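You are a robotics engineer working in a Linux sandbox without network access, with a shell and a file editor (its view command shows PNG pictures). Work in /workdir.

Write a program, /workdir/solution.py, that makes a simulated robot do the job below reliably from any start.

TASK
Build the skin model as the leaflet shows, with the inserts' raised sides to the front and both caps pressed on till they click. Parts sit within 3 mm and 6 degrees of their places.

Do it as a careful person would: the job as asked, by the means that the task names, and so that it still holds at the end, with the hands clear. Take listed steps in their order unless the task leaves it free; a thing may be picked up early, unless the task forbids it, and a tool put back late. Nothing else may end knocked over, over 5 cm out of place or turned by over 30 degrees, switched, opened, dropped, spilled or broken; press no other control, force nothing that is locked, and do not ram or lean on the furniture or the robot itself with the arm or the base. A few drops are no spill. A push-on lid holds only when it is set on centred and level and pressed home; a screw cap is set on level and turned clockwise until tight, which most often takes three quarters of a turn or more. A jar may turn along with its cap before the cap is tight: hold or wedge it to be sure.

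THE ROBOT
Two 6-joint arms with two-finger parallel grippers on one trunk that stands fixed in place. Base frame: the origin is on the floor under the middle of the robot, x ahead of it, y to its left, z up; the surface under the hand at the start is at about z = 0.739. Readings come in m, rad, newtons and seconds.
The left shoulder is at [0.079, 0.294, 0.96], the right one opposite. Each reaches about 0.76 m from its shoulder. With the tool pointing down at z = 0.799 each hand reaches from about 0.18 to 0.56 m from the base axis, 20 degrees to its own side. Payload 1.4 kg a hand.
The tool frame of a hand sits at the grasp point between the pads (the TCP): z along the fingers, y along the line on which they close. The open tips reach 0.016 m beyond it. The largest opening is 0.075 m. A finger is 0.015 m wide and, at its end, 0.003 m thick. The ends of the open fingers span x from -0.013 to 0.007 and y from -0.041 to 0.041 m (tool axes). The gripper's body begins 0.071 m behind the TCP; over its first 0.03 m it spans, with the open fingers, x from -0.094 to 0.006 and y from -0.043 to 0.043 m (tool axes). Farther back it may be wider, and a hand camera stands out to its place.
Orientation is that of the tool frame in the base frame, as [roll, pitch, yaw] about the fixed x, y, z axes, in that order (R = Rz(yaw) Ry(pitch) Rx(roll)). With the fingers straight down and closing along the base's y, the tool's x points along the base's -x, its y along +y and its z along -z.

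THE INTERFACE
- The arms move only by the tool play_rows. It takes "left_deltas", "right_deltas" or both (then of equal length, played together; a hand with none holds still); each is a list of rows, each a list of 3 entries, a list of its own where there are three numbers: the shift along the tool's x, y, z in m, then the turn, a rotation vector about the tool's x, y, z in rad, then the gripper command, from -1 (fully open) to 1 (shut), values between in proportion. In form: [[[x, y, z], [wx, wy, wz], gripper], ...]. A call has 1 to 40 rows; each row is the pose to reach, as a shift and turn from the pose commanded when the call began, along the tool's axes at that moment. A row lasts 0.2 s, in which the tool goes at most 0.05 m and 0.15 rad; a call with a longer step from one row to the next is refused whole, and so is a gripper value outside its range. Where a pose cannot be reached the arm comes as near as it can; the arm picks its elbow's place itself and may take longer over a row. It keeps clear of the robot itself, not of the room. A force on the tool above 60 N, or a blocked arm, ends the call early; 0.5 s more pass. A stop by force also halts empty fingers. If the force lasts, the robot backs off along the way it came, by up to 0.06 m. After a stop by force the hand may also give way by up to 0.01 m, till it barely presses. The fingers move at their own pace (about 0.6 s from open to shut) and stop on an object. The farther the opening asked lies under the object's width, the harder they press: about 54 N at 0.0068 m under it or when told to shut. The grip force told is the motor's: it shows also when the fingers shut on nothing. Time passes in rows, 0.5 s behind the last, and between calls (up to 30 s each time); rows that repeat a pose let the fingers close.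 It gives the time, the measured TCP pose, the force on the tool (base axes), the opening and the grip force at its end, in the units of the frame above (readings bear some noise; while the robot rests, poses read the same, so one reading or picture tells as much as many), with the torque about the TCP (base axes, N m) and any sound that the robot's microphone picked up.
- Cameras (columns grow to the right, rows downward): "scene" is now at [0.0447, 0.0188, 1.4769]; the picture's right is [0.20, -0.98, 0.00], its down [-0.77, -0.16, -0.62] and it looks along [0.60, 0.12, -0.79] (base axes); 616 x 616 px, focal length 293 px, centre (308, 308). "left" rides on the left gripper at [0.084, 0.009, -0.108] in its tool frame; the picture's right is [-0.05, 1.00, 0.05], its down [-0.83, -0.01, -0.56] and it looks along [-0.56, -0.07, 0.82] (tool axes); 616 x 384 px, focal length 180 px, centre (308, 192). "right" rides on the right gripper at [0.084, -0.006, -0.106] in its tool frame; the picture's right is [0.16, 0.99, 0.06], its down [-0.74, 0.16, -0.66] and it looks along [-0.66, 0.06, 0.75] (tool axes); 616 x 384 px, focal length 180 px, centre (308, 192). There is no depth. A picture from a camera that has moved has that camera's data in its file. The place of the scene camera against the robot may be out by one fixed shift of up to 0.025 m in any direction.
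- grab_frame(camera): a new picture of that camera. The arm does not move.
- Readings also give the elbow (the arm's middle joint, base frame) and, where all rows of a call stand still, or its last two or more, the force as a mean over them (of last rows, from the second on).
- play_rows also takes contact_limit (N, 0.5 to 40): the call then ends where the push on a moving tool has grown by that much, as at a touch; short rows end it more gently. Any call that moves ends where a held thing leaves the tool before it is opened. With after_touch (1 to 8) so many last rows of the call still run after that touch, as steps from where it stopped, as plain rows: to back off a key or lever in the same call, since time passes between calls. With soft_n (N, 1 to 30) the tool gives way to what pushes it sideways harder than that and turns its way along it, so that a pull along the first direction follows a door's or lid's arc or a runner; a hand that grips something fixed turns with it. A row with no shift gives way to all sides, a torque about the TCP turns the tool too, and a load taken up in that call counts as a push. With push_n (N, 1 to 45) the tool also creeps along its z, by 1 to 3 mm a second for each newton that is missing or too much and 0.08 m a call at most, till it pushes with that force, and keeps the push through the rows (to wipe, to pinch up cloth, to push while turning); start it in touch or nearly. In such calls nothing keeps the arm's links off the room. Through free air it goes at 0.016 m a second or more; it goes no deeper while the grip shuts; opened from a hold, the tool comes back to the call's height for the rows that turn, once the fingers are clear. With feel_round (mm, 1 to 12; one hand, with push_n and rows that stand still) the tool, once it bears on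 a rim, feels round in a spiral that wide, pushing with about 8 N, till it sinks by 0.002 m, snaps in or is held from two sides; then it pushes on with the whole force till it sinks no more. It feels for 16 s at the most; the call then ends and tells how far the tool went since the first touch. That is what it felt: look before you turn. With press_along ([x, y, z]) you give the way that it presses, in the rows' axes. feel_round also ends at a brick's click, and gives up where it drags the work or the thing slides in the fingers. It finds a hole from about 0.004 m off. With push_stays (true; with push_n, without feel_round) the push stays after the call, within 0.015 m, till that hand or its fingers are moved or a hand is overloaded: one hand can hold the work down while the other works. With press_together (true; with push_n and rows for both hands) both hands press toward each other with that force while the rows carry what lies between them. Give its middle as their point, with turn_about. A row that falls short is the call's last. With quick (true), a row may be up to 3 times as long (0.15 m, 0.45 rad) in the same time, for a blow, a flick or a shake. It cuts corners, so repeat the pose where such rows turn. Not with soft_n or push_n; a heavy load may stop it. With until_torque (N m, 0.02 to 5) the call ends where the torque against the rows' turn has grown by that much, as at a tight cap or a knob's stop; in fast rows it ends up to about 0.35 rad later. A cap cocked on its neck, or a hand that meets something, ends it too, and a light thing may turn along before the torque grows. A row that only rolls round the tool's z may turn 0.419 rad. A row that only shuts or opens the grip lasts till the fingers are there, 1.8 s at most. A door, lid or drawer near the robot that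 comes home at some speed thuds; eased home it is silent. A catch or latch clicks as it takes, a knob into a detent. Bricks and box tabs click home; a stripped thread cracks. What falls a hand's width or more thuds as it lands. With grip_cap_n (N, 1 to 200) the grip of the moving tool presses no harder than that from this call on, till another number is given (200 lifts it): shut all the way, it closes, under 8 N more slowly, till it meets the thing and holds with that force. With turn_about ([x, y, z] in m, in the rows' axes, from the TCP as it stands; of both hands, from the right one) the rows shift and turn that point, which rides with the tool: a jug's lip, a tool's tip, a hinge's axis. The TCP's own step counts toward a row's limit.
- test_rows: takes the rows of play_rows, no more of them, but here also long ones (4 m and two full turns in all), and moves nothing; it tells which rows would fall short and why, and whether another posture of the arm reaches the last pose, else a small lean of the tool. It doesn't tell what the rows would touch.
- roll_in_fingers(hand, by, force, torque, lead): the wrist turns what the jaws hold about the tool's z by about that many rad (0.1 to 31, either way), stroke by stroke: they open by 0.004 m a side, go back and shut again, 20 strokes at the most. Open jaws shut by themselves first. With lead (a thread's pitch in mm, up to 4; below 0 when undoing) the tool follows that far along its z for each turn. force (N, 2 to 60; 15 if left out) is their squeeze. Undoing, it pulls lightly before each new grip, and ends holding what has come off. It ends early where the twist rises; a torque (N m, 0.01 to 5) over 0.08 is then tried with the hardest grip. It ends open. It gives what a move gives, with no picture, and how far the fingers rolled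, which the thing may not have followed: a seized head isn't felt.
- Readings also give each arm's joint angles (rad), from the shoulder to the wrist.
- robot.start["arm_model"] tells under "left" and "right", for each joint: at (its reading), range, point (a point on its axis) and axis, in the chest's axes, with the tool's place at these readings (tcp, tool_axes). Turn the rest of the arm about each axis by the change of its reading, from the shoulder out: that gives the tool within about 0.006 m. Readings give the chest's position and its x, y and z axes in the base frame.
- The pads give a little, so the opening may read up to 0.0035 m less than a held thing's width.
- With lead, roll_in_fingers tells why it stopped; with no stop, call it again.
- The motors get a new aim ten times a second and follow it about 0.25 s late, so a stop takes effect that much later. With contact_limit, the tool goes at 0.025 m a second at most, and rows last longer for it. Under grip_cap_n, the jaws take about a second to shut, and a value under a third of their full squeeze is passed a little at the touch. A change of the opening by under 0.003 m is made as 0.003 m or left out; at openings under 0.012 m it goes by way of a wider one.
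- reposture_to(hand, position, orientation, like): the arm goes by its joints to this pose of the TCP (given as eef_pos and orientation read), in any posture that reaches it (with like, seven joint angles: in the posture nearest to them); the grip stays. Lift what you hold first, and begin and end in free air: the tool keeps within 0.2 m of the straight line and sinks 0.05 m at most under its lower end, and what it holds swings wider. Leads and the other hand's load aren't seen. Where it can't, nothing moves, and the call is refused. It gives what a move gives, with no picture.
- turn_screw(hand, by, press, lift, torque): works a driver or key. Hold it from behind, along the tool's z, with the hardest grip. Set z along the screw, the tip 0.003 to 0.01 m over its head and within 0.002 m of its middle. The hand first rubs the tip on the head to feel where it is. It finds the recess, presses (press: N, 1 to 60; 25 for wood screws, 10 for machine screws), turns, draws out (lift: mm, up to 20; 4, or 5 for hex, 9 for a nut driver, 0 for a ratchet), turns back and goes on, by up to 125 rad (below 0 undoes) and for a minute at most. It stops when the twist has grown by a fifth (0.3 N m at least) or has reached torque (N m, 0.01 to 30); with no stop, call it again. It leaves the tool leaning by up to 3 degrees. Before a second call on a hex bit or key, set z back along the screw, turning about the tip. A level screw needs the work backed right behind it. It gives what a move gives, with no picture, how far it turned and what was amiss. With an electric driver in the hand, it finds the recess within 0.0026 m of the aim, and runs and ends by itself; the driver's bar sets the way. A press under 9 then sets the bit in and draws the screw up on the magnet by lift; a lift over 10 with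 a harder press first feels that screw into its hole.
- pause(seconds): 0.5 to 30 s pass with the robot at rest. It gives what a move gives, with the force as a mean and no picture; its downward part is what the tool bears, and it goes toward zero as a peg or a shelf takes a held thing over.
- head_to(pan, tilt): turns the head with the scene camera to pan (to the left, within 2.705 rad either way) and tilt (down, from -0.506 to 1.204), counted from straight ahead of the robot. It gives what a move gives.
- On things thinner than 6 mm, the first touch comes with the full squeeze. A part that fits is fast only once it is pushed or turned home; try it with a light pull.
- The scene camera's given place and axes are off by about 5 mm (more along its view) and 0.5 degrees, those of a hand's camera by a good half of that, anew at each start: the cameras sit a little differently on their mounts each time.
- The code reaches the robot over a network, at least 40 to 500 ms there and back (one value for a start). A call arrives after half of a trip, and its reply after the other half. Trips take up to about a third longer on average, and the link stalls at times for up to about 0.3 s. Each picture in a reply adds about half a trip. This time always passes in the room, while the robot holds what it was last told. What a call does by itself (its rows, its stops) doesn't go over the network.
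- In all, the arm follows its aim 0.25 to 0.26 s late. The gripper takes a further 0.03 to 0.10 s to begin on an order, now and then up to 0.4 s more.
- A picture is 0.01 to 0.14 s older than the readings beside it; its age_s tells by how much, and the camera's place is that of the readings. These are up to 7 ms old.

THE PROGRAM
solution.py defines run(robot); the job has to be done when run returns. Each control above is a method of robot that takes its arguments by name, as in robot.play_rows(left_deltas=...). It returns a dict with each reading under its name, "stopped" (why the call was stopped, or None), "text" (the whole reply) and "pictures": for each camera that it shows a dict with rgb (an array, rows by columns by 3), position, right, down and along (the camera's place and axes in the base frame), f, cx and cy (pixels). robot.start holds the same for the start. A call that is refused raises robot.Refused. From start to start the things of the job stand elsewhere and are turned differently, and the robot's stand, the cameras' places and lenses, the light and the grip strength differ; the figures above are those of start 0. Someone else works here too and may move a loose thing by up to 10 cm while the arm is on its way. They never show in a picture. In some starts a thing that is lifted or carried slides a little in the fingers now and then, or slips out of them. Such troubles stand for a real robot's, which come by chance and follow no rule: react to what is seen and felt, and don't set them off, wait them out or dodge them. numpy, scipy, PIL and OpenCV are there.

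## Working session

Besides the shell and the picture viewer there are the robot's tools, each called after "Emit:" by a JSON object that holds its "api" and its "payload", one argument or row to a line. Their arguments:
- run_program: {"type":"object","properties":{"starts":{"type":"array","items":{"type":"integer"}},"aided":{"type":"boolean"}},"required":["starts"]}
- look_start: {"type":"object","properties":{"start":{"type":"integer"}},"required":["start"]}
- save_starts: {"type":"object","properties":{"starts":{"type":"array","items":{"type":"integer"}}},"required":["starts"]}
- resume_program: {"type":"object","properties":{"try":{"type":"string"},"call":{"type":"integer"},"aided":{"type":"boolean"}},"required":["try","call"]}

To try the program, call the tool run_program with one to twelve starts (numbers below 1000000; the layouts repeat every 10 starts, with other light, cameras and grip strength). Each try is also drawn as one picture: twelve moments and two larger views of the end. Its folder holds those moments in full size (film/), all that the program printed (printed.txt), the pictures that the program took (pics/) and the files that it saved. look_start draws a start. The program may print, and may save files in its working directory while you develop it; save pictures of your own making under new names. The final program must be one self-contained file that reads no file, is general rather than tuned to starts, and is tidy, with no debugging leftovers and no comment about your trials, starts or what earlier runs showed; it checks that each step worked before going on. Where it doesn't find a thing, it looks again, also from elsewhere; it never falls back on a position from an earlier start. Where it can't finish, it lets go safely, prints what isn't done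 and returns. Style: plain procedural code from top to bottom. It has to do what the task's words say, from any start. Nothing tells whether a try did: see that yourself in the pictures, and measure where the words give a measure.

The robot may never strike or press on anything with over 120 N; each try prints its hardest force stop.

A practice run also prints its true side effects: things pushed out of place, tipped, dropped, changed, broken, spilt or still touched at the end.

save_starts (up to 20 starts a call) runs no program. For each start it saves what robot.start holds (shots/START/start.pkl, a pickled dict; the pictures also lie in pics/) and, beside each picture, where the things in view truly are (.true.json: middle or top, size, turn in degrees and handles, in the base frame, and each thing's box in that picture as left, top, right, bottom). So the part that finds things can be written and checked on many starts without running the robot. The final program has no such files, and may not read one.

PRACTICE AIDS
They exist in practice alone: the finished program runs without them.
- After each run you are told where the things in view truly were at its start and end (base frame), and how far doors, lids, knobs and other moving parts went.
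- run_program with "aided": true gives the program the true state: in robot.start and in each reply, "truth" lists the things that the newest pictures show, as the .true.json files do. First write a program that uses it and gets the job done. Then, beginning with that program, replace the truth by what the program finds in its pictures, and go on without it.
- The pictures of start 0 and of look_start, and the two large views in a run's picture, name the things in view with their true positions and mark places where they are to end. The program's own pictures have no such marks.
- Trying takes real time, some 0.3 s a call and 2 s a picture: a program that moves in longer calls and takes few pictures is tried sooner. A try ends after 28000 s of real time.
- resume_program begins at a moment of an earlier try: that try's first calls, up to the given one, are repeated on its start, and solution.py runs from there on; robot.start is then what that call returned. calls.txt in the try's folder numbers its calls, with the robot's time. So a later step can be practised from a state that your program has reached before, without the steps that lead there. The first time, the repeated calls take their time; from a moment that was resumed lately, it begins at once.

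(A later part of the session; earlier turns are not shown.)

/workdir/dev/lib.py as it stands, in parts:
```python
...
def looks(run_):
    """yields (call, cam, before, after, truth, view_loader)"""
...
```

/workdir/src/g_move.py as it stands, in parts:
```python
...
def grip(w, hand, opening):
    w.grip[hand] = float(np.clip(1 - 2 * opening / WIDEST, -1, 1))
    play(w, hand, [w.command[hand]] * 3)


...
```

Emit:
{"api": "run_program", "payload": {
  "starts": [9,10,11,12,13,14,15,17],
  "aided": true
}}

```text
start 9: the program ran to its end; ended at 705 s after 342 calls; force stops 0; side effects: none; picture: runs/016_start9/film.png
truly, at the start (base frame, m): skin model stand middle [0.479, 0.059, 0.793], turned -62.0 degrees; muscle layer middle [0.483, 0.336, 0.743], turned -84.0 degrees; fat layer middle [0.565, 0.343, 0.749], turned -86.0 degrees; dermis layer middle [0.647, 0.35, 0.755], turned -85.0 degrees; epidermis layer middle [0.642, -0.181, 0.742], turned -85.0 degrees; hair follicle insert middle [0.552, -0.113, 0.773], turned -80.0 degrees; oil gland insert middle [0.492, -0.275, 0.752], turned -87.0 degrees; sweat gland insert middle [0.481, -0.173, 0.752], turned -87.0 degrees; hair follicle insert middle [0.569, -0.266, 0.773], turned -85.0 degrees; nerve ending insert middle [0.487, -0.224, 0.752], turned -86.0 degrees; mole cap middle [0.558, -0.164, 0.742], turned -84.0 degrees; pimple cap middle [0.563, -0.216, 0.742], turned -84.0 degrees; blue plug middle [0.478, -0.437, 0.737], turned 86.0 degrees; blue plug middle [0.476, -0.411, 0.737], turned 87.0 degrees; yellow plug middle [0.504, -0.451, 0.737], turned -61.0 degrees; yellow plug middle [0.5, -0.393, 0.737], turned 88.0 degrees
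truly, at the end (base frame, m): skin model stand middle [0.345, 0.015, 0.793], turned -91.0 degrees; muscle layer middle [0.345, 0.014, 0.758], turned -91.0 degrees; fat layer middle [0.346, 0.015, 0.78], turned -91.0 degrees; dermis layer middle [0.345, 0.014, 0.814], turned -91.0 degrees; epidermis layer middle [0.345, 0.014, 0.84], turned -90.0 degrees; hair follicle insert middle [0.329, -0.014, 0.836], turned -91.0 degrees; oil gland insert middle [0.33, 0.042, 0.816], turned -91.0 degrees; sweat gland insert middle [0.33, 0.015, 0.816], turned -92.0 degrees; hair follicle insert middle [0.331, 0.07, 0.836], turned -91.0 degrees; nerve ending insert middle [0.329, -0.041, 0.816], turned -91.0 degrees; mole cap middle [0.357, 0.056, 0.855], turned -36.0 degrees; pimple cap middle [0.355, -0.027, 0.855], turned -39.0 degrees; blue plug middle [0.478, -0.437, 0.737], turned 86.0 degrees; blue plug middle [0.476, -0.411, 0.737], turned 87.0 degrees; yellow plug middle [0.504, -0.451, 0.737], turned -61.0 degrees; yellow plug middle [0.5, -0.393, 0.737], turned 88.0 degrees
cpu 26 looks 118 ['342 ## The skin model is built.']

start 10: the program ran to its end; ended at 738 s after 338 calls; force stops 0; side effects: none; picture: runs/016_start10/film.png
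truly, at the start (base frame, m): skin model stand middle [0.517, 0.113, 0.803], turned -83.0 degrees; muscle layer middle [0.471, 0.369, 0.752], turned -90.0 degrees; fat layer middle [0.555, 0.368, 0.757], turned -92.0 degrees; dermis layer middle [0.64, 0.367, 0.763], turned -90.0 degrees; epidermis layer middle [0.625, -0.178, 0.75], turned -91.0 degrees; hair follicle insert middle [0.54, -0.104, 0.782], turned -86.0 degrees; oil gland insert middle [0.461, -0.254, 0.761], turned -93.0 degrees; sweat gland insert middle [0.461, -0.154, 0.761], turned -93.0 degrees; hair follicle insert middle [0.541, -0.253, 0.782], turned -91.0 degrees; nerve ending insert middle [0.461, -0.205, 0.761], turned -92.0 degrees; mole cap middle [0.54, -0.154, 0.751], turned -90.0 degrees; pimple cap middle [0.541, -0.204, 0.751], turned -90.0 degrees; blue plug middle [0.42, -0.415, 0.745], turned 82.0 degrees; blue plug middle [0.421, -0.389, 0.745], turned 83.0 degrees; yellow plug middle [0.445, -0.432, 0.745], turned -71.0 degrees; yellow plug middle [0.447, -0.373, 0.745], turned 84.0 degrees
truly, at the end (base frame, m): skin model stand middle [0.318, 0.08, 0.803], turned -89.0 degrees; muscle layer middle [0.319, 0.08, 0.767], turned -89.0 degrees; fat layer middle [0.319, 0.079, 0.79], turned -89.0 degrees; dermis layer middle [0.319, 0.079, 0.825], turned -90.0 degrees; epidermis layer middle [0.318, 0.08, 0.852], turned -89.0 degrees; hair follicle insert middle [0.303, 0.05, 0.848], turned -90.0 degrees; oil gland insert middle [0.303, 0.108, 0.827], turned -90.0 degrees; sweat gland insert middle [0.304, 0.079, 0.827], turned -90.0 degrees; hair follicle insert middle [0.303, 0.137, 0.848], turned -89.0 degrees; nerve ending insert middle [0.304, 0.02, 0.827], turned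 -89.0 degrees; mole cap middle [0.33, 0.123, 0.867], turned -47.0 degrees; pimple cap middle [0.331, 0.036, 0.867], turned -48.0 degrees; blue plug middle [0.42, -0.415, 0.745], turned 82.0 degrees; blue plug middle [0.421, -0.389, 0.745], turned 83.0 degrees; yellow plug middle [0.445, -0.432, 0.745], turned -71.0 degrees; red plug middle [0.469, -0.448, 0.745], turned -79.0 degrees
cpu 29 looks 119 ['338 ## The skin model is built.']

start 11: the program ran to its end; ended at 1057 s after 519 calls; force stops 0; side effects: none; picture: runs/016_start11/film.png
truly, at the start (base frame, m): skin model stand middle [0.557, 0.004, 0.81], turned -101.0 degrees; muscle layer middle [0.49, 0.319, 0.759], turned -86.0 degrees; fat layer middle [0.573, 0.323, 0.765], turned -88.0 degrees; dermis layer middle [0.656, 0.327, 0.771], turned -87.0 degrees; epidermis layer middle [0.633, -0.25, 0.757], turned -92.0 degrees; hair follicle insert middle [0.55, -0.17, 0.79], turned -87.0 degrees; oil gland insert middle [0.471, -0.329, 0.769], turned -94.0 degrees; sweat gland insert middle [0.472, -0.222, 0.769], turned -93.0 degrees; hair follicle insert middle [0.549, -0.329, 0.79], turned -91.0 degrees; nerve ending insert middle [0.471, -0.276, 0.769], turned -92.0 degrees; mole cap middle [0.55, -0.223, 0.758], turned -90.0 degrees; pimple cap middle [0.549, -0.276, 0.758], turned -90.0 degrees; insert tray middle [0.55, -0.25, 0.753], turned -90.0 degrees; red plug middle [0.48, -0.446, 0.753], turned -80.0 degrees; yellow plug middle [0.454, -0.461, 0.753], turned 84.0 degrees; green plug middle [0.506, -0.431, 0.753], turned -88.0 degrees
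truly, at the end (base frame, m): skin model stand middle [0.349, 0.021, 0.81], turned -90.0 degrees; muscle layer middle [0.349, 0.021, 0.774], turned -90.0 degrees; fat layer middle [0.35, 0.021, 0.797], turned -90.0 degrees; dermis layer middle [0.349, 0.022, 0.831], turned -90.0 degrees; epidermis layer middle [0.349, 0.021, 0.858], turned -91.0 degrees; hair follicle insert middle [0.334, 0.078, 0.854], turned -90.0 degrees; oil gland insert middle [0.334, 0.051, 0.833], turned -90.0 degrees; sweat gland insert middle [0.334, 0.022, 0.833], turned -90.0 degrees; hair follicle insert middle [0.334, -0.007, 0.854], turned -90.0 degrees; nerve ending insert middle [0.334, -0.035, 0.833], turned -89.0 degrees; mole cap middle [0.36, 0.064, 0.872], turned -52.0 degrees; pimple cap middle [0.361, -0.021, 0.874], turned -47.0 degrees; blue plug middle [0.428, -0.503, 0.753], turned 82.0 degrees; blue plug middle [0.429, -0.477, 0.753], turned 84.0 degrees; yellow plug middle [0.453, -0.519, 0.753], turned -71.0 degrees; yellow plug middle [0.454, -0.461, 0.753], turned 84.0 degrees
truly, parts that move: ring light dimmer dial turns from 0 (shut) to 180 (open) degrees: 180 at the start, 180 to 180 on the way, 180 at the end
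cpu 34 looks 141 ['519 ## The skin model is built.']

start 12: the program ran to its end; ended at 775 s after 335 calls; force stops 0; side effects: none; picture: runs/016_start12/film.png
truly, at the start (base frame, m): skin model stand middle [0.472, 0.072, 0.798], turned -103.0 degrees; muscle layer middle [0.465, 0.352, 0.748], turned -82.0 degrees; fat layer middle [0.548, 0.361, 0.753], turned -84.0 degrees; dermis layer middle [0.631, 0.371, 0.759], turned -83.0 degrees; epidermis layer middle [0.592, -0.225, 0.746], turned -97.0 degrees; hair follicle insert middle [0.516, -0.142, 0.778], turned -92.0 degrees; oil gland insert middle [0.423, -0.283, 0.757], turned -99.0 degrees; sweat gland insert middle [0.433, -0.183, 0.757], turned -99.0 degrees; hair follicle insert middle [0.501, -0.291, 0.778], turned -97.0 degrees; nerve ending insert middle [0.428, -0.233, 0.757], turned -98.0 degrees; mole cap middle [0.511, -0.191, 0.747], turned -96.0 degrees; pimple cap middle [0.506, -0.241, 0.747], turned -96.0 degrees; blue plug middle [0.392, -0.446, 0.742], turned 82.0 degrees; blue plug middle [0.393, -0.42, 0.742], turned 83.0 degrees; yellow plug middle [0.416, -0.464, 0.742], turned -73.0 degrees; yellow plug middle [0.419, -0.406, 0.742], turned 84.0 degrees
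truly, at the end (base frame, m): skin model stand middle [0.352, 0.061, 0.798], turned -89.0 degrees; muscle layer middle [0.353, 0.06, 0.763], turned -89.0 degrees; fat layer middle [0.353, 0.061, 0.785], turned -89.0 degrees; dermis layer middle [0.352, 0.061, 0.82], turned -90.0 degrees; epidermis layer middle [0.352, 0.062, 0.846], turned -89.0 degrees; hair follicle insert middle [0.336, 0.033, 0.842], turned -90.0 degrees; oil gland insert middle [0.336, 0.089, 0.821], turned -90.0 degrees; sweat gland insert middle [0.337, 0.061, 0.821], turned -89.0 degrees; hair follicle insert middle [0.336, 0.118, 0.842], turned -90.0 degrees; nerve ending insert middle [0.337, 0.004, 0.821], turned -89.0 degrees; mole cap middle [0.363, 0.104, 0.861], turned -53.0 degrees; pimple cap middle [0.364, 0.018, 0.861], turned -58.0 degrees; blue plug middle [0.392, -0.446, 0.742], turned 82.0 degrees; blue plug middle [0.393, -0.42, 0.742], turned 83.0 degrees; yellow plug middle [0.416, -0.464, 0.742], turned -73.0 degrees; red plug middle [0.44, -0.481, 0.742], turned -87.0 degrees
cpu 26 looks 114 ['19 stand slipped out of the fingers.', '335 ## The skin model is built.']

start 13: the program ran to its end; ended at 755 s after 381 calls; force stops 0; side effects: none; picture: runs/016_start13/film.png
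truly, at the start (base frame, m): skin model stand middle [0.486, 0.006, 0.805], turned -101.0 degrees; muscle layer middle [0.5, 0.316, 0.753], turned -81.0 degrees; fat layer middle [0.582, 0.328, 0.759], turned -83.0 degrees; dermis layer middle [0.663, 0.34, 0.765], turned -81.0 degrees; epidermis layer middle [0.617, -0.264, 0.751], turned -94.0 degrees; hair follicle insert middle [0.537, -0.187, 0.784], turned -89.0 degrees; oil gland insert middle [0.455, -0.334, 0.762], turned -95.0 degrees; sweat gland insert middle [0.458, -0.233, 0.762], turned -95.0 degrees; hair follicle insert middle [0.532, -0.336, 0.784], turned -93.0 degrees; nerve ending insert middle [0.456, -0.284, 0.762], turned -94.0 degrees; mole cap middle [0.536, -0.236, 0.752], turned -92.0 degrees; pimple cap middle [0.534, -0.287, 0.752], turned -92.0 degrees; blue plug middle [0.405, -0.489, 0.747], turned 80.0 degrees; blue plug middle [0.406, -0.463, 0.747], turned 81.0 degrees; yellow plug middle [0.429, -0.507, 0.747], turned -72.0 degrees; yellow plug middle [0.432, -0.449, 0.747], turned 82.0 degrees
truly, at the end (base frame, m): skin model stand middle [0.338, 0.021, 0.805], turned -92.0 degrees; muscle layer middle [0.337, 0.021, 0.769], turned -92.0 degrees; fat layer middle [0.338, 0.021, 0.792], turned -92.0 degrees; dermis layer middle [0.338, 0.021, 0.828], turned -92.0 degrees; epidermis layer middle [0.337, 0.021, 0.855], turned -92.0 degrees; hair follicle insert middle [0.324, 0.081, 0.851], turned -92.0 degrees; oil gland insert middle [0.324, 0.052, 0.829], turned -92.0 degrees; sweat gland insert middle [0.323, 0.022, 0.829], turned -93.0 degrees; hair follicle insert middle [0.321, -0.008, 0.851], turned -92.0 degrees; nerve ending insert middle [0.32, -0.037, 0.829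], turned -92.0 degrees; mole cap middle [0.351, 0.065, 0.87], turned -50.0 degrees; pimple cap middle [0.348, -0.024, 0.87], turned -51.0 degrees; blue plug middle [0.405, -0.489, 0.747], turned 80.0 degrees; blue plug middle [0.406, -0.463, 0.747], turned 81.0 degrees; yellow plug middle [0.429, -0.507, 0.747], turned -72.0 degrees; yellow plug middle [0.432, -0.449, 0.747], turned 82.0 degrees
cpu 32 looks 132 ['381 ## The skin model is built.']

start 14: the program ran to its end; ended at 1780 s after 514 calls; force stops 0; side effects: none; picture: runs/016_start14/film.png
truly, at the start (base frame, m): skin model stand middle [0.414, 0.107, 0.811], turned -65.0 degrees; muscle layer middle [0.388, 0.42, 0.759], turned -93.0 degrees; fat layer middle [0.471, 0.414, 0.765], turned -95.0 degrees; dermis layer middle [0.554, 0.409, 0.771], turned -93.0 degrees; epidermis layer middle [0.604, -0.148, 0.757], turned -78.0 degrees; hair follicle insert middle [0.506, -0.093, 0.79], turned -73.0 degrees; oil gland insert middle [0.465, -0.26, 0.769], turned -80.0 degrees; sweat gland insert middle [0.441, -0.161, 0.769], turned -80.0 degrees; hair follicle insert middle [0.541, -0.242, 0.79], turned -78.0 degrees; nerve ending insert middle [0.453, -0.211, 0.769], turned -79.0 degrees; mole cap middle [0.517, -0.143, 0.758], turned -77.0 degrees; pimple cap middle [0.529, -0.193, 0.758], turned -77.0 degrees; blue plug middle [0.446, -0.425, 0.753], turned 88.0 degrees; blue plug middle [0.443, -0.399, 0.753], turned 57.0 degrees; yellow plug middle [0.473, -0.438, 0.753], turned -55.0 degrees; yellow plug middle [0.466, -0.38, 0.753], turned 90.0 degrees
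truly, at the end (base frame, m): skin model stand middle [0.348, 0.071, 0.811], turned -89.0 degrees; muscle layer middle [0.347, 0.072, 0.775], turned -89.0 degrees; fat layer middle [0.348, 0.072, 0.798], turned -89.0 degrees; dermis layer middle [0.348, 0.071, 0.833], turned -90.0 degrees; epidermis layer middle [0.535, -0.111, 0.768], turned -70.0 degrees; hair follicle insert middle [0.332, 0.042, 0.856], turned -89.0 degrees; oil gland insert middle [0.332, 0.101, 0.835], turned -90.0 degrees; sweat gland insert middle [0.332, 0.07, 0.835], turned -90.0 degrees; hair follicle insert middle [0.332, 0.13, 0.856], turned -90.0 degrees; nerve ending insert middle [0.333, 0.012, 0.835], turned -90.0 degrees; mole cap middle [0.517, -0.143, 0.758], turned -77.0 degrees; pimple cap middle [0.529, -0.193, 0.758], turned -77.0 degrees; blue plug middle [0.446, -0.425, 0.753], turned 88.0 degrees; blue plug middle [0.443, -0.399, 0.753], turned 57.0 degrees; yellow plug middle [0.473, -0.438, 0.753], turned -55.0 degrees; layer tray middle [0.471, 0.414, 0.752], turned -94.0 degrees
cpu 134 looks 214 ['308 epidermis was not found.', '366 epidermis was not found.', '398 epidermis was not found.', '430 epidermis was not found.', '462 epidermis was not found.', '502 epidermis has shifted in the fingers', '505 epidermis has shifted in the fingers', '514 ## Not fitted: epidermis, mole, pimp']

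start 15: the program ran to its end; ended at 534 s after 225 calls; force stops 0; side effects: none; picture: runs/016_start15/film.png
truly, at the start (base frame, m): skin model stand middle [0.482, 0.072, 0.813], turned -114.0 degrees; muscle layer middle [0.494, 0.387, 0.761], turned -99.0 degrees; fat layer middle [0.572, 0.372, 0.767], turned -101.0 degrees; dermis layer middle [0.651, 0.358, 0.773], turned -100.0 degrees; epidermis layer middle [0.581, -0.212, 0.759], turned -100.0 degrees; hair follicle insert middle [0.514, -0.122, 0.793], turned -95.0 degrees; oil gland insert middle [0.415, -0.266, 0.771], turned -102.0 degrees; sweat gland insert middle [0.432, -0.162, 0.771], turned -102.0 degrees; hair follicle insert middle [0.49, -0.278, 0.793], turned -100.0 degrees; nerve ending insert middle [0.423, -0.215, 0.771], turned -101.0 degrees; mole cap middle [0.506, -0.174, 0.76], turned -99.0 degrees; pimple cap middle [0.498, -0.226, 0.76], turned -99.0 degrees; blue plug middle [0.365, -0.426, 0.755], turned 77.0 degrees; blue plug middle [0.369, -0.4, 0.755], turned 79.0 degrees; yellow plug middle [0.389, -0.445, 0.755], turned -73.0 degrees; red plug middle [0.412, -0.464, 0.755], turned -88.0 degrees
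truly, at the end (base frame, m): skin model stand middle [0.322, 0.056, 0.813], turned -90.0 degrees; muscle layer middle [0.322, 0.057, 0.777], turned -90.0 degrees; fat layer middle [0.322, 0.057, 0.8], turned -90.0 degrees; dermis layer middle [0.591, 0.369, 0.773], turned -105.0 degrees; epidermis layer middle [0.581, -0.212, 0.759], turned -100.0 degrees; hair follicle insert middle [0.514, -0.122, 0.793], turned -95.0 degrees; oil gland insert middle [0.415, -0.266, 0.771], turned -102.0 degrees; sweat gland insert middle [0.432, -0.162, 0.771], turned -102.0 degrees; hair follicle insert middle [0.49, -0.278, 0.793], turned -100.0 degrees; nerve ending insert middle [0.423, -0.215, 0.771], turned -101.0 degrees; mole cap middle [0.506, -0.174, 0.76], turned -99.0 degrees; pimple cap middle [0.498, -0.226, 0.76], turned -99.0 degrees; blue plug middle [0.365, -0.426, 0.755], turned 77.0 degrees; yellow plug middle [0.389, -0.445, 0.755], turned -73.0 degrees; blue plug middle [0.369, -0.4, 0.755], turned 79.0 degrees; red plug middle [0.412, -0.464, 0.755], turned -88.0 degrees
cpu 13 looks 58 ['143 left arm did not get where it was se', '163 left arm did not get where it was se', '168 left arm did not get where it was se', '177 left arm did not get where it was se', '189 left arm did not get where it was se', '211 left arm did not get where it was se', '216 left arm did not get where it was se', '225 ## Not fitted: dermis, nerve ending,']

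start 17: the program ran to its end; ended at 874 s after 472 calls; force stops 0; side effects: none; picture: runs/016_start17/film.png
truly, at the start (base frame, m): skin model stand middle [0.478, 0.121, 0.799], turned -117.0 degrees; muscle layer middle [0.437, 0.399, 0.747], turned -93.0 degrees; fat layer middle [0.518, 0.394, 0.753], turned -95.0 degrees; dermis layer middle [0.599, 0.389, 0.759], turned -93.0 degrees; epidermis layer middle [0.577, -0.178, 0.745], turned -93.0 degrees; hair follicle insert middle [0.498, -0.1, 0.778], turned -88.0 degrees; oil gland insert middle [0.417, -0.248, 0.757], turned -95.0 degrees; sweat gland insert middle [0.42, -0.147, 0.757], turned -95.0 degrees; hair follicle insert middle [0.494, -0.251, 0.778], turned -93.0 degrees; nerve ending insert middle [0.419, -0.198, 0.757], turned -94.0 degrees; mole cap middle [0.497, -0.15, 0.746], turned -92.0 degrees; pimple cap middle [0.495, -0.201, 0.746], turned -92.0 degrees; blue plug middle [0.375, -0.406, 0.741], turned -77.0 degrees; blue plug middle [0.376, -0.38, 0.741], turned -82.0 degrees; yellow plug middle [0.4, -0.423, 0.741], turned -69.0 degrees; yellow plug middle [0.402, -0.365, 0.741], turned 66.0 degrees
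truly, at the end (base frame, m): skin model stand middle [0.347, 0.077, 0.799], turned -89.0 degrees; muscle layer middle [0.348, 0.077, 0.763], turned -90.0 degrees; fat layer middle [0.348, 0.078, 0.786], turned -89.0 degrees; dermis layer middle [0.347, 0.078, 0.821], turned -90.0 degrees; epidermis layer middle [0.347, 0.078, 0.848], turned -89.0 degrees; hair follicle insert middle [0.331, 0.136, 0.844], turned -88.0 degrees; oil gland insert middle [0.331, 0.107, 0.823], turned -90.0 degrees; sweat gland insert middle [0.331, 0.078, 0.823], turned -89.0 degrees; hair follicle insert middle [0.331, 0.049, 0.844], turned -90.0 degrees; nerve ending insert middle [0.332, 0.02, 0.823], turned -90.0 degrees; mole cap middle [0.358, 0.121, 0.864], turned -57.0 degrees; pimple cap middle [0.495, -0.201, 0.746], turned -92.0 degrees; blue plug middle [0.375, -0.406, 0.741], turned -77.0 degrees; yellow plug middle [0.4, -0.423, 0.741], turned -69.0 degrees; blue plug middle [0.376, -0.38, 0.741], turned -82.0 degrees; red plug middle [0.425, -0.44, 0.741], turned -86.0 degrees
cpu 30 looks 134 ['472 ## Not fitted: mole, pimple.']
```

```bash
cd /workdir
./py dev/ev.py runs/016* | grep pecks; echo; awk '/STEP mole/{p=1} p' runs/016_start17/trace.txt | grep -v "look\|watch" | cut -c1-135 | sed -n '13,48p'
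```

```text
016_start10 pecks [1, 1, 1, 1, 1, 1, 1, 1, 1, 1, 1] looks [16, 11, 11, 9, 9, 9, 9, 9, 11, 13, 9]
016_start11 pecks [1, 1, 1, 1, 1, 1, 1, 1, 1, 1, 1] looks [18, 11, 11, 12, 13, 9, 9, 9, 11, 11, 24]
016_start12 pecks [1, 1, 1, 1, 1, 1, 1, 1, 1, 1, 1] looks [15, 9, 13, 9, 9, 9, 9, 9, 11, 9, 9]
016_start13 pecks [1, 1, 1, 1, 1, 1, 1, 1, 1, 1, 1] looks [16, 11, 11, 13, 9, 9, 13, 13, 15, 10, 9]
016_start14 pecks [1, 1, 1, 1, 2, 1, 1, 1, 0] looks [13, 11, 9, 9, 9, 9, 9, 9, 133]
016_start15 pecks [1, 1, 0] looks [13, 11, 31]
016_start17 pecks [1, 1, 1, 1, 1, 1, 1, 1, 1, 1] looks [13, 15, 9, 9, 13, 9, 13, 9, 11, 30]
016_start9 pecks [1, 1, 1, 1, 1, 1, 1, 1, 1, 1, 1] looks [17, 9, 11, 9, 11, 9, 9, 11, 11, 9, 9]

 285   move r [ 483. -148.  773.] err [-0.1  0.7 -2.2] 0.3 F [ 2. -0. -1.]  
 285 fit_in right mole
 286  down r [348. 118. 891.] err [-1.4 -1.7 -8.6] 1.2 F [2. 4. 1.] rel [  2.   -1.6  12.6  -0.2  -1.2 -54.3] 
 286  enter right mole
 286   line_up right mole
 289    down r [353. 120. 893.] err [1.9 1.8 9.6] 1.0 F [ 1. -0.  1.] rel [ -2.1   2.   15.5   0.3   1.  -52.7] 
 290    down r [351. 118. 883.] err [ 0.  -0.9 -0.1] 0.1 F [-4. -4. -0.] rel [  0.9   0.    5.7  -0.   -0.  -52.7] 
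 293    down r [350. 119. 883.] err [-0.5  0.2 -0.2] 0.3 F [ 0. -0.  0.] rel [ -0.2  -0.5   5.6  -0.1   0.3 -52.2] 
 294    down r [350. 119. 881.] err [-0.2 -0.1 -2.1] 0.3 F [-1. -1.  0.] rel [  0.2  -0.2   3.7   0.1  -0.3 -52.2] 
 297   down r [350. 120. 872.] err [  0.2   0.4 -11.5] 0.2 F [2. 3. 6.] rel [ -0.3   0.3  -5.7   0.1   0.2 -51.3] deeper
 299  press right mole
 300   move r [351. 120. 871.] err [0.6 0.2 9.7] 1.1 F [-3. -6.  3.] rel [ -0.4   0.8  -6.2   0.3   1.1 -50.9] 
 301   move r [351. 120. 871.] err [ 0.7  0.4 17.4] 1.1 F [1. 1. 7.] rel [ -0.6   0.9  -6.5   0.3   1.1 -50.9] 
 302   move r [351. 120. 871.] err [ 0.5  0.5 24.8] 1.2 F [ 2.  3. 12.] rel [ -0.7   0.7  -7.    0.3   1.2 -51. ] 
 303   move r [351. 120. 870.] err [ 0.3  0.3 32.2] 1.8 F [-1. -1. 12.] rel [ -0.7   0.6  -7.7   0.5   1.8 -50.9] 
 304   move r [351. 120. 869.] err [ 0.5  0.3 41.7] 2.1 F [ 0.  0. 16.] rel [ -0.8   0.8  -8.1   0.5   2.1 -50.9] 
 305   move r [350. 120. 868.] err [ 0.   0.5 52.7] 2.3 F [-2. -3. 20.] rel [ -0.9   0.4  -9.1   0.5   2.4 -50.9] 
 306   move r [350. 120. 867.] err [ 0.1  0.6 65.7] 2.8 F [-3. -5. 22.] rel [ -1.1   0.5 -10.    0.6   2.9 -50.9] 
 307   move r [350. 120. 866.] err [ 0.   0.9 80.7] 3.1 F [-5. -9. 27.] rel [ -1.5   0.5 -11.1   0.6   3.1 -50.9] 
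 308   move r [350. 120. 861.] err [-0.6  0.2 91.1] 2.7 F [ -6. -11.  31.] rel [ -0.7  -0.1 -16.7   0.6   2.7 -50.8] 
 309   move r [351. 119. 872.] err [ 0.3 -0.2  2.4] 0.7 F [-4. -6. -1.] rel [  0.1   0.4  -5.4   0.2   0.7 -51. ] 
 309  let_go right
 310   grip r 30 29.7
 311   move r [352. 120. 906.] err [-0.2  1.4  3.3] 0.4 F [ 2.  3. -0.]  
 312  on_seat True [(1.0, 1.0, 1.6)]
 312 push_home mole
 312  park right
 313   down r [ 252. -500.  996.] err [ 1.7 -0.4 -0.1] 0.2 F [ 0. -0.  2.]  
 313  offset [0.2  3.09]
 314  down l [351. 122. 901.] err [-0.  -0.8 -3. ] 0.6 F [1. 0. 0.]  
 315  grip l 7 7.0
 315  offset [0.2  3.09]
 316  down l [353. 123. 893.] err [ 1.   0.4 -0.3] 0.1 F [ 1. -0.  1.]  
 316  press left mole
 317   move l [352. 123. 885.] err [0.  0.1 7.3] 0.3 F [ 2. -2.  7.]  
 318   move l [352. 123. 884.] err [ 0.1  0.1 14.8] 0.6 F [ 2. -2. 12.]  
```

```bash
cd /workdir && wc -l src/*.py && ls runs | tail -20
```

```text
   90 src/a_geom.py
  139 src/b_parts.py
   39 src/c_arm.py
  148 src/d_belief.py
  227 src/e_see.py
  192 src/f_find.py
  183 src/g_move.py
  140 src/h_look.py
  195 src/i_handle.py
  161 src/j_build.py
 1514 total
011_start0
012_start0
013_start0
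014_start0
015_start1
015_start2
015_start3
015_start4
015_start5
015_start6
015_start7
015_start8
016_start10
016_start11
016_start12
016_start13
016_start14
016_start15
016_start17
016_start9
```

```bash
cd /workdir && cat src/g_move.py src/h_look.py
```

```text
# ---------------------------------------------------------------- moving
# Friction keeps each joint short of its command and lets it jump in small moves. So every precise
# move is the same stroke from above; how far the joints lag at its end is learnt and allowed for.

STROKE = 25 * MM
RUN_UP = np.array([-12, -36, -12, 12, -15, -20]) / 1000
RISING = np.array([0, -24, -12, 11, 0, 0]) / 1000
USUAL_LAG = np.array([3, 8, 7, -7, 4, 4]) / 1000
PULLING_LAG = np.array([0, -8, 8, -4, 0, 0]) / 1000
PARKED = {hand: pointing((0.25, 0.5 * SIDE[hand], 0.98), 0, 0) for hand in HANDS}


def take_over_arms(w):
    w.command, w.clicked = dict(w.joints), False
    w.grip, w.lag = dict.fromkeys(HANDS, -1.), dict.fromkeys(HANDS, USUAL_LAG)


def as_read(w, hand, T):
    """The joint readings at which the tool truly has this pose."""
    return joints_for(hand, T @ inverse(w.local[hand])) - w.numbers[hand + ' joints']


def reachable(w, hand, T, spare=0.):
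    joints = as_read(w, hand, T)
    return np.minimum(joints - JOINT_LOW, JOINT_HIGH - joints).min() > spare


def bearing(hand, place):
    return np.arctan2(place[1] - SHOULDER[hand][1], place[0] - SHOULDER[hand][0])


def within_reach(w, hand, T):
    """The pose, drawn toward the shoulder as far as the elbow needs."""
    inward = pose(5 * MM * unit((SHOULDER[hand] - T[:3, 3]) * [1, 1, 0]))
    for _ in range(40):
        if as_read(w, hand, T)[2] > JOINT_LOW[2] - 0.08:
            break
        T = inward @ T
    return T


def cells(points):
    return tuple(np.clip(((points[:, :2] - GRID[0, 0, :2]) / CELL).round().astype(int), 0, np.array(GRID.shape[:2]) - 1).T)


def relief(w, without, margin):
    """A map of how high the table and the parts on it reach, widened by a margin."""
    heights = np.full(GRID.shape[:2], table_height(w), np.float32)
    for name in apart_from(w, without):
        if not holder(w, name):
            points = apply(where(w, name), SHAPE[name].skin * scale(w))
            np.maximum.at(heights, cells(points), np.float32(points[:, 2]))
    heights = cv2.morphologyEx(heights, cv2.MORPH_CLOSE, np.ones((3, 3)))
    width = 2 * round(margin / CELL) + 1
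    return cv2.dilate(heights, cv2.getStructuringElement(cv2.MORPH_ELLIPSE, (width, width)))


def gripper_points(opening):
    return np.concatenate([points + [0, share * opening, 0] for points, share in GRIPPER_SKIN])


def lift_needed(heights, T, points):
    points = apply(T, points)
    return (heights[cells(points)] - points[:, 2]).max()


def regain(w, hand):
    """After a move that ended early, commands the arm to where it stands."""
    w.command[hand], w.lag[hand] = w.joints[hand], USUAL_LAG
    T = tool_at(hand, w.command[hand])[0]
    try:
        read(w, w.robot.reposture_to(hand=hand, position=T[:3, 3].tolist(),
                                     orientation=Rotation.from_matrix(T[:3, :3]).as_euler('xyz').tolist()))
    except w.robot.Refused:
        pass


def in_rows(hand, start, commands):
    """The commands within the joints' ranges, with more put between those too far apart for one row."""
    rows = [start]
    for command in np.clip(commands, JOINT_LOW - OVERRUN, JOINT_HIGH + OVERRUN.min()):
        six = to_six(inverse(tool_at(hand, rows[-1])[0]) @ tool_at(hand, command)[0])
        rows += list(np.linspace(rows[-1], command, int(max(norm(six[:3]) / 0.04, norm(six[3:]) / 0.12)) + 2)[1:])
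    return rows[1:]


def play(w, hand, commands):
    """Plays commanded joint angles as rows, and checks that a held part is still in the fingers."""
    before, opening, load, failed = w.joints[hand], w.opening[hand], held_by(w, hand), False
    commands = in_rows(hand, w.command[hand], commands)
    for first in range(0, len(commands), 40):
        batch = commands[first:first + 40]
        back = inverse(tool_at(hand, w.command[hand])[0])
        steps = [to_six(back @ tool_at(hand, command)[0]).tolist() for command in batch]
        reply = w.robot.play_rows(**{hand + '_deltas': [[six[:3], six[3:], w.grip[hand]] for six in steps]})
        read(w, reply)
        w.command[hand] = batch[-1]
        w.clicked |= any(word in reply['text'].partition('heard')[2] for word in ('snap', 'click'))
        failed = reply['stopped'] or 'out of reach' in reply['text']
        if failed:
            regain(w, hand)
            break
    shake(w, hand, 0.02 + norm(commands - w.lag[hand] - before).max() / 1.5 + norm(w.joints[hand] - before) / 0.3)
    if load and w.opening[hand] < 0.5 * opening:
        lose(w, load)
        w.lag[hand] = USUAL_LAG
        raise Mishap(f'the {load} slipped out of the fingers')
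    if failed:
        raise Mishap(f'the {hand} arm did not get where it was sent')


def grip(w, hand, opening):
    w.grip[hand] = float(np.clip(1 - 2 * opening / WIDEST, -1, 1))
    play(w, hand, [w.command[hand]] * 3)


def line(hand, start, end, pace):
    """Joint angles that take the tool straight from start to end, by about pace in a row."""
    one, two = tool_at(hand, start)[0][:3, 3], tool_at(hand, end)[0][:3, 3]
    rows = int(max(norm(two - one) / pace, norm((end - start) * [1, 1, 0.6, 1, 1, 1]) / 0.08)) + 1
    commands = []
    for share in np.arange(1, rows + 1) / rows:
        share = (share + share * share * (3 - 2 * share)) / 2
        T = tool_at(hand, start + share * (end - start))[0]
        T[:3, 3] = one + share * (two - one)
        commands.append(joints_for(hand, T))
    return commands


def route(w, hand, goals, pace, rising):
    commands = [w.command[hand]]
    for goal in goals:
        commands += line(hand, commands[-1], as_read(w, hand, goal) + w.lag[hand] + rising * RISING, pace)
    return commands


def move(w, hand, goal, pace=10 * MM, rising=False):
    commands = route(w, hand, [goal], pace, rising)
    play(w, hand, commands[1:] + commands[-1:])


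def rise(w, hand, height):
    move(w, hand, within_reach(w, hand, shifted(z=height) @ where(w, hand)), 8 * MM, rising=True)


def come_down(w, hand, goal, by_way_of=(), deeper=0., learn=1.):
    """The stroke down to a pose. It may go on deeper, into touch; then it teaches nothing about the lag."""
    top, half, end = (as_read(w, hand, within_reach(w, hand, shifted(z=height) @ goal)) + w.lag[hand]
                      for height in (STROKE, STROKE / 2, -deeper))
    commands = route(w, hand, by_way_of, 22 * MM, True)
    commands += line(hand, commands[-1], top + RUN_UP, 13 * MM)
    commands += [top + RUN_UP, (top + RUN_UP + half) / 2, half]
    commands += list(np.linspace(half, end, int((STROKE / 2 + deeper) / (5 * MM)) + 2)[1:])
    play(w, hand, commands[1:] + [end])
    if not deeper:
        w.lag[hand] = w.lag[hand] + learn * (np.clip(end - w.joints[hand], -0.15, 0.15) - w.lag[hand])


def travel(w, hand, goal):
    """Takes the hand to a pose, as high above the straight way as the things on the table need."""
    load, start = held_by(w, hand), where(w, hand)
    points = gripper_points(w.opening[hand])
    for name in known(w):
        if load and load in (name, w.parent[name]):
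            points = np.r_[points, apply(where(w, name, hand), SHAPE[name].skin * scale(w))]
    heights = np.maximum(relief(w, load, 15 * MM), table_height(w) + 15 * MM)
    way = line(hand, joints_for(hand, start), joints_for(hand, goal), 10 * MM)
    needs = np.array([lift_needed(heights, tool_at(hand, joints)[0], points) for joints in way]) + 15 * MM
    shares = np.arange(1, len(way) + 1) / len(way)
    lifts = [(first, max(((needs - first * (1 - shares)) / shares).max(), STROKE)) for first in np.arange(0, 0.2, 0.01)]
    first, last = min(lifts, key=sum)
    come_down(w, hand, goal, [within_reach(w, hand, shifted(z=first) @ start), within_reach(w, hand, shifted(z=last) @ goal)])


def park(w, hand):
    if norm(where(w, hand)[:3, 3] - PARKED[hand][:3, 3]) > 0.04:
        travel(w, hand, PARKED[hand])


def make_way(w, hand, place, room=0.24):
    """Sends the other hand off if it is where this one has to work."""
    if SIDE[hand] * (place[1] - where(w, OTHER[hand])[1, 3]) < room:
        park(w, OTHER[hand])
# ---------------------------------------------------------------- looking

def seat(w, name, height=None):
    """Where a part belongs, or the pose straight over that with its underside at this height of the stand."""
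    x, y, z = SEAT[name]
    base = 'dermis' if name in INSERTS else 'stand'
    place = np.array([x, y, (z if height is None else height) - (SEAT[base][2] if base in SEAT else 0)])
    return where(w, base) @ pose(place * MM * scale(w))


def mouth(name):
    """The height at which a part meets what guides it."""
    if name in INSERTS:
        return SEAT['epidermis'][2]
    return SEAT['left hair'][2] + HAIR_TOP if name == 'epidermis' else PIN_TOP


def offset(w, name):
    """How far a part is off its seat: sideways at the worse end, and upward."""
    T = inverse(seat(w, name)) @ where(w, name)
    arm = 0 if name in CAPS else 10 * MM if name in INSERTS else 45 * MM
    return norm(T[:2, 3]) + arm * abs(heading(T)), T[2, 3]


def look(w, camera):
    """Takes a picture and follows the known parts in it."""
    picture = w.robot.grab_frame(camera=camera)['pictures'][camera]
    view = make_view(camera + ' camera', picture)
    if view.camera not in w.local:
        believe(w, view.camera, None, camera_pose(picture), spread(12, 0.7))
    view.seen = track(w, view, [name for name in known(w) if name in w.sure])
    return view


def on_seat(w, view, name):
    """Searches a picture for a part in its seat, or hanging on the way into it; tells whether it was found."""
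    if 'stand' not in w.sure:
        return False
    found = []
    for height in np.arange(SEAT[name][2], mouth(name), 12):
        T = inverse(where(w, 'stand')) @ seat(w, name, height)
        doubt = spread((0.25, 0.25, 4), 0.7 if height == SEAT[name][2] else (2, 2, 0.7))
        trial = copy_of(w)
        believe(trial, name, 'stand', T, doubt)
        solids = screens(trial, view.camera, name)
        fit = match(trial, view, name, solids)
        if (sound(fit) and fit.surprise < 4.5 and fit.colour > 0.4
                and (inverse(seat(w, name)) @ where(w, view.camera) @ fit.pose)[2, 3] > -3 * MM
                and (name not in INSERTS or pattern(w, view, name, fit.pose, solids) > 0)):
            found.append((worth(fit) + 0.1 * (height == SEAT[name][2]), T, doubt, fit))
    if found:
        _, T, doubt, fit = max(found, key=lambda one: one[0])
        believe(w, name, 'stand', T, doubt)
        accept(w, fit)
    return bool(found)


def nearer_hand(place):
    return 'left' if place[1] > 0.02 else 'right'


def viewpoint(w, hand, place, swing, height):
    """A pose from which the hand's camera sees a place just under the fingertips."""
    yaw = 0.6 * bearing(hand, place) + swing
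    heights, points = relief(w, None, 10 * MM), gripper_points(WIDEST)
    for pitch in np.arange(0 if norm(place - SHOULDER[hand]) < 0.33 else 15, 46, 5) * DEG:
        T = pointing(place + turn(yaw * UP) @ [0.5 * height, 0, height], yaw, pitch)
        T = shifted(z=max(0, lift_needed(heights, T, points) + 15 * MM)) @ T
        if reachable(w, hand, shifted(z=STROKE) @ T, 0.05):
            break
    return within_reach(w, hand, T)


def look_at(w, hand, place, swing=0., height=55 * MM):
    make_way(w, hand, place)
    travel(w, hand, viewpoint(w, hand, place, swing, height))
    if w.grip[hand] > -1:
        grip(w, hand, WIDEST)
    return look(w, hand)


def spot(w, view, names, toppled):
    """Searches a picture from afar for these parts."""
    for name in names:
        if name not in w.local and find(w, view, name, toppled=toppled):
            unsettle(w, name, 2)
            if not small(name):
                w.sure.add(name)


def seek(w, names, toppled=True):
    """Searches for parts with the head's camera, and for what that does not show with the hands' cameras."""
    for hand in HANDS:
        park(w, hand)
    spot(w, look(w, 'scene'), names, toppled)
    for x, y in product((0.56, 0.36), (0.36, -0.24, 0.06, -0.42, 0.52)):
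        if any(name not in w.local for name in names):
            place = np.array([x, y, table_height(w)])
            spot(w, look_at(w, nearer_hand(place), place, height=0.16), names, toppled)


def locate(w, name):
    """Makes sure from close by where a part lies and how it is turned."""
    for swing in np.array([0, 0, 25, -25, 0, 40, -40, 0]) * DEG:
        if name not in w.local:
            seek(w, [name])
        if name not in w.local:
            break
        place = middle(w, name)
        view = look_at(w, nearer_hand(place), place, swing)
        if name in SEAT and norm((place - seat(w, name)[:3, 3])[:2]) < 0.05 and on_seat(w, view, name):
            return
        if view.seen.get(name) and (name in CAPS or pattern(w, view, name, where(w, name, view.camera), []) > 0):
            return
        w.sure.discard(name)
        if not (find(w, view, name, place) or find(w, view, name, place, 0.14)):
            forget(w, name)
        elif norm(middle(w, name) - place) < 0.04:
            w.sure.add(name)
            return
    raise Mishap(f'the {name} was not found')


def survey(w):
    """Finds the parts, and learns how the hands' cameras sit."""
    for hand in HANDS:
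        fit = match(w, make_view(hand + ' camera', w.robot.start['pictures'][hand]), 'fingers')
        if sound(fit):
            accept(w, fit)
    w.robot.head_to(pan=0.1, tilt=0.95)
    seek(w, PARTS, toppled=False)
    for hand in HANDS:
        places = [middle(w, name) for name in known(w) if name == 'stand' or nearer_hand(middle(w, name)) == hand]
        if places:
            look_at(w, hand, np.mean(places, axis=0), height=0.13)
    for group in (LAYERS[:3], LAYERS[3:] + INSERTS + CAPS):
        points = [apply(where(w, name), SHAPE[name].corners)[:, :2] for name in group if name in w.local]
        if points:
            centre, size, angle = cv2.minAreaRect(np.float32(np.concatenate(points)))
            w.trays.append((shifted(*centre) @ turned(z=angle * DEG), np.array(size) / 2))
```

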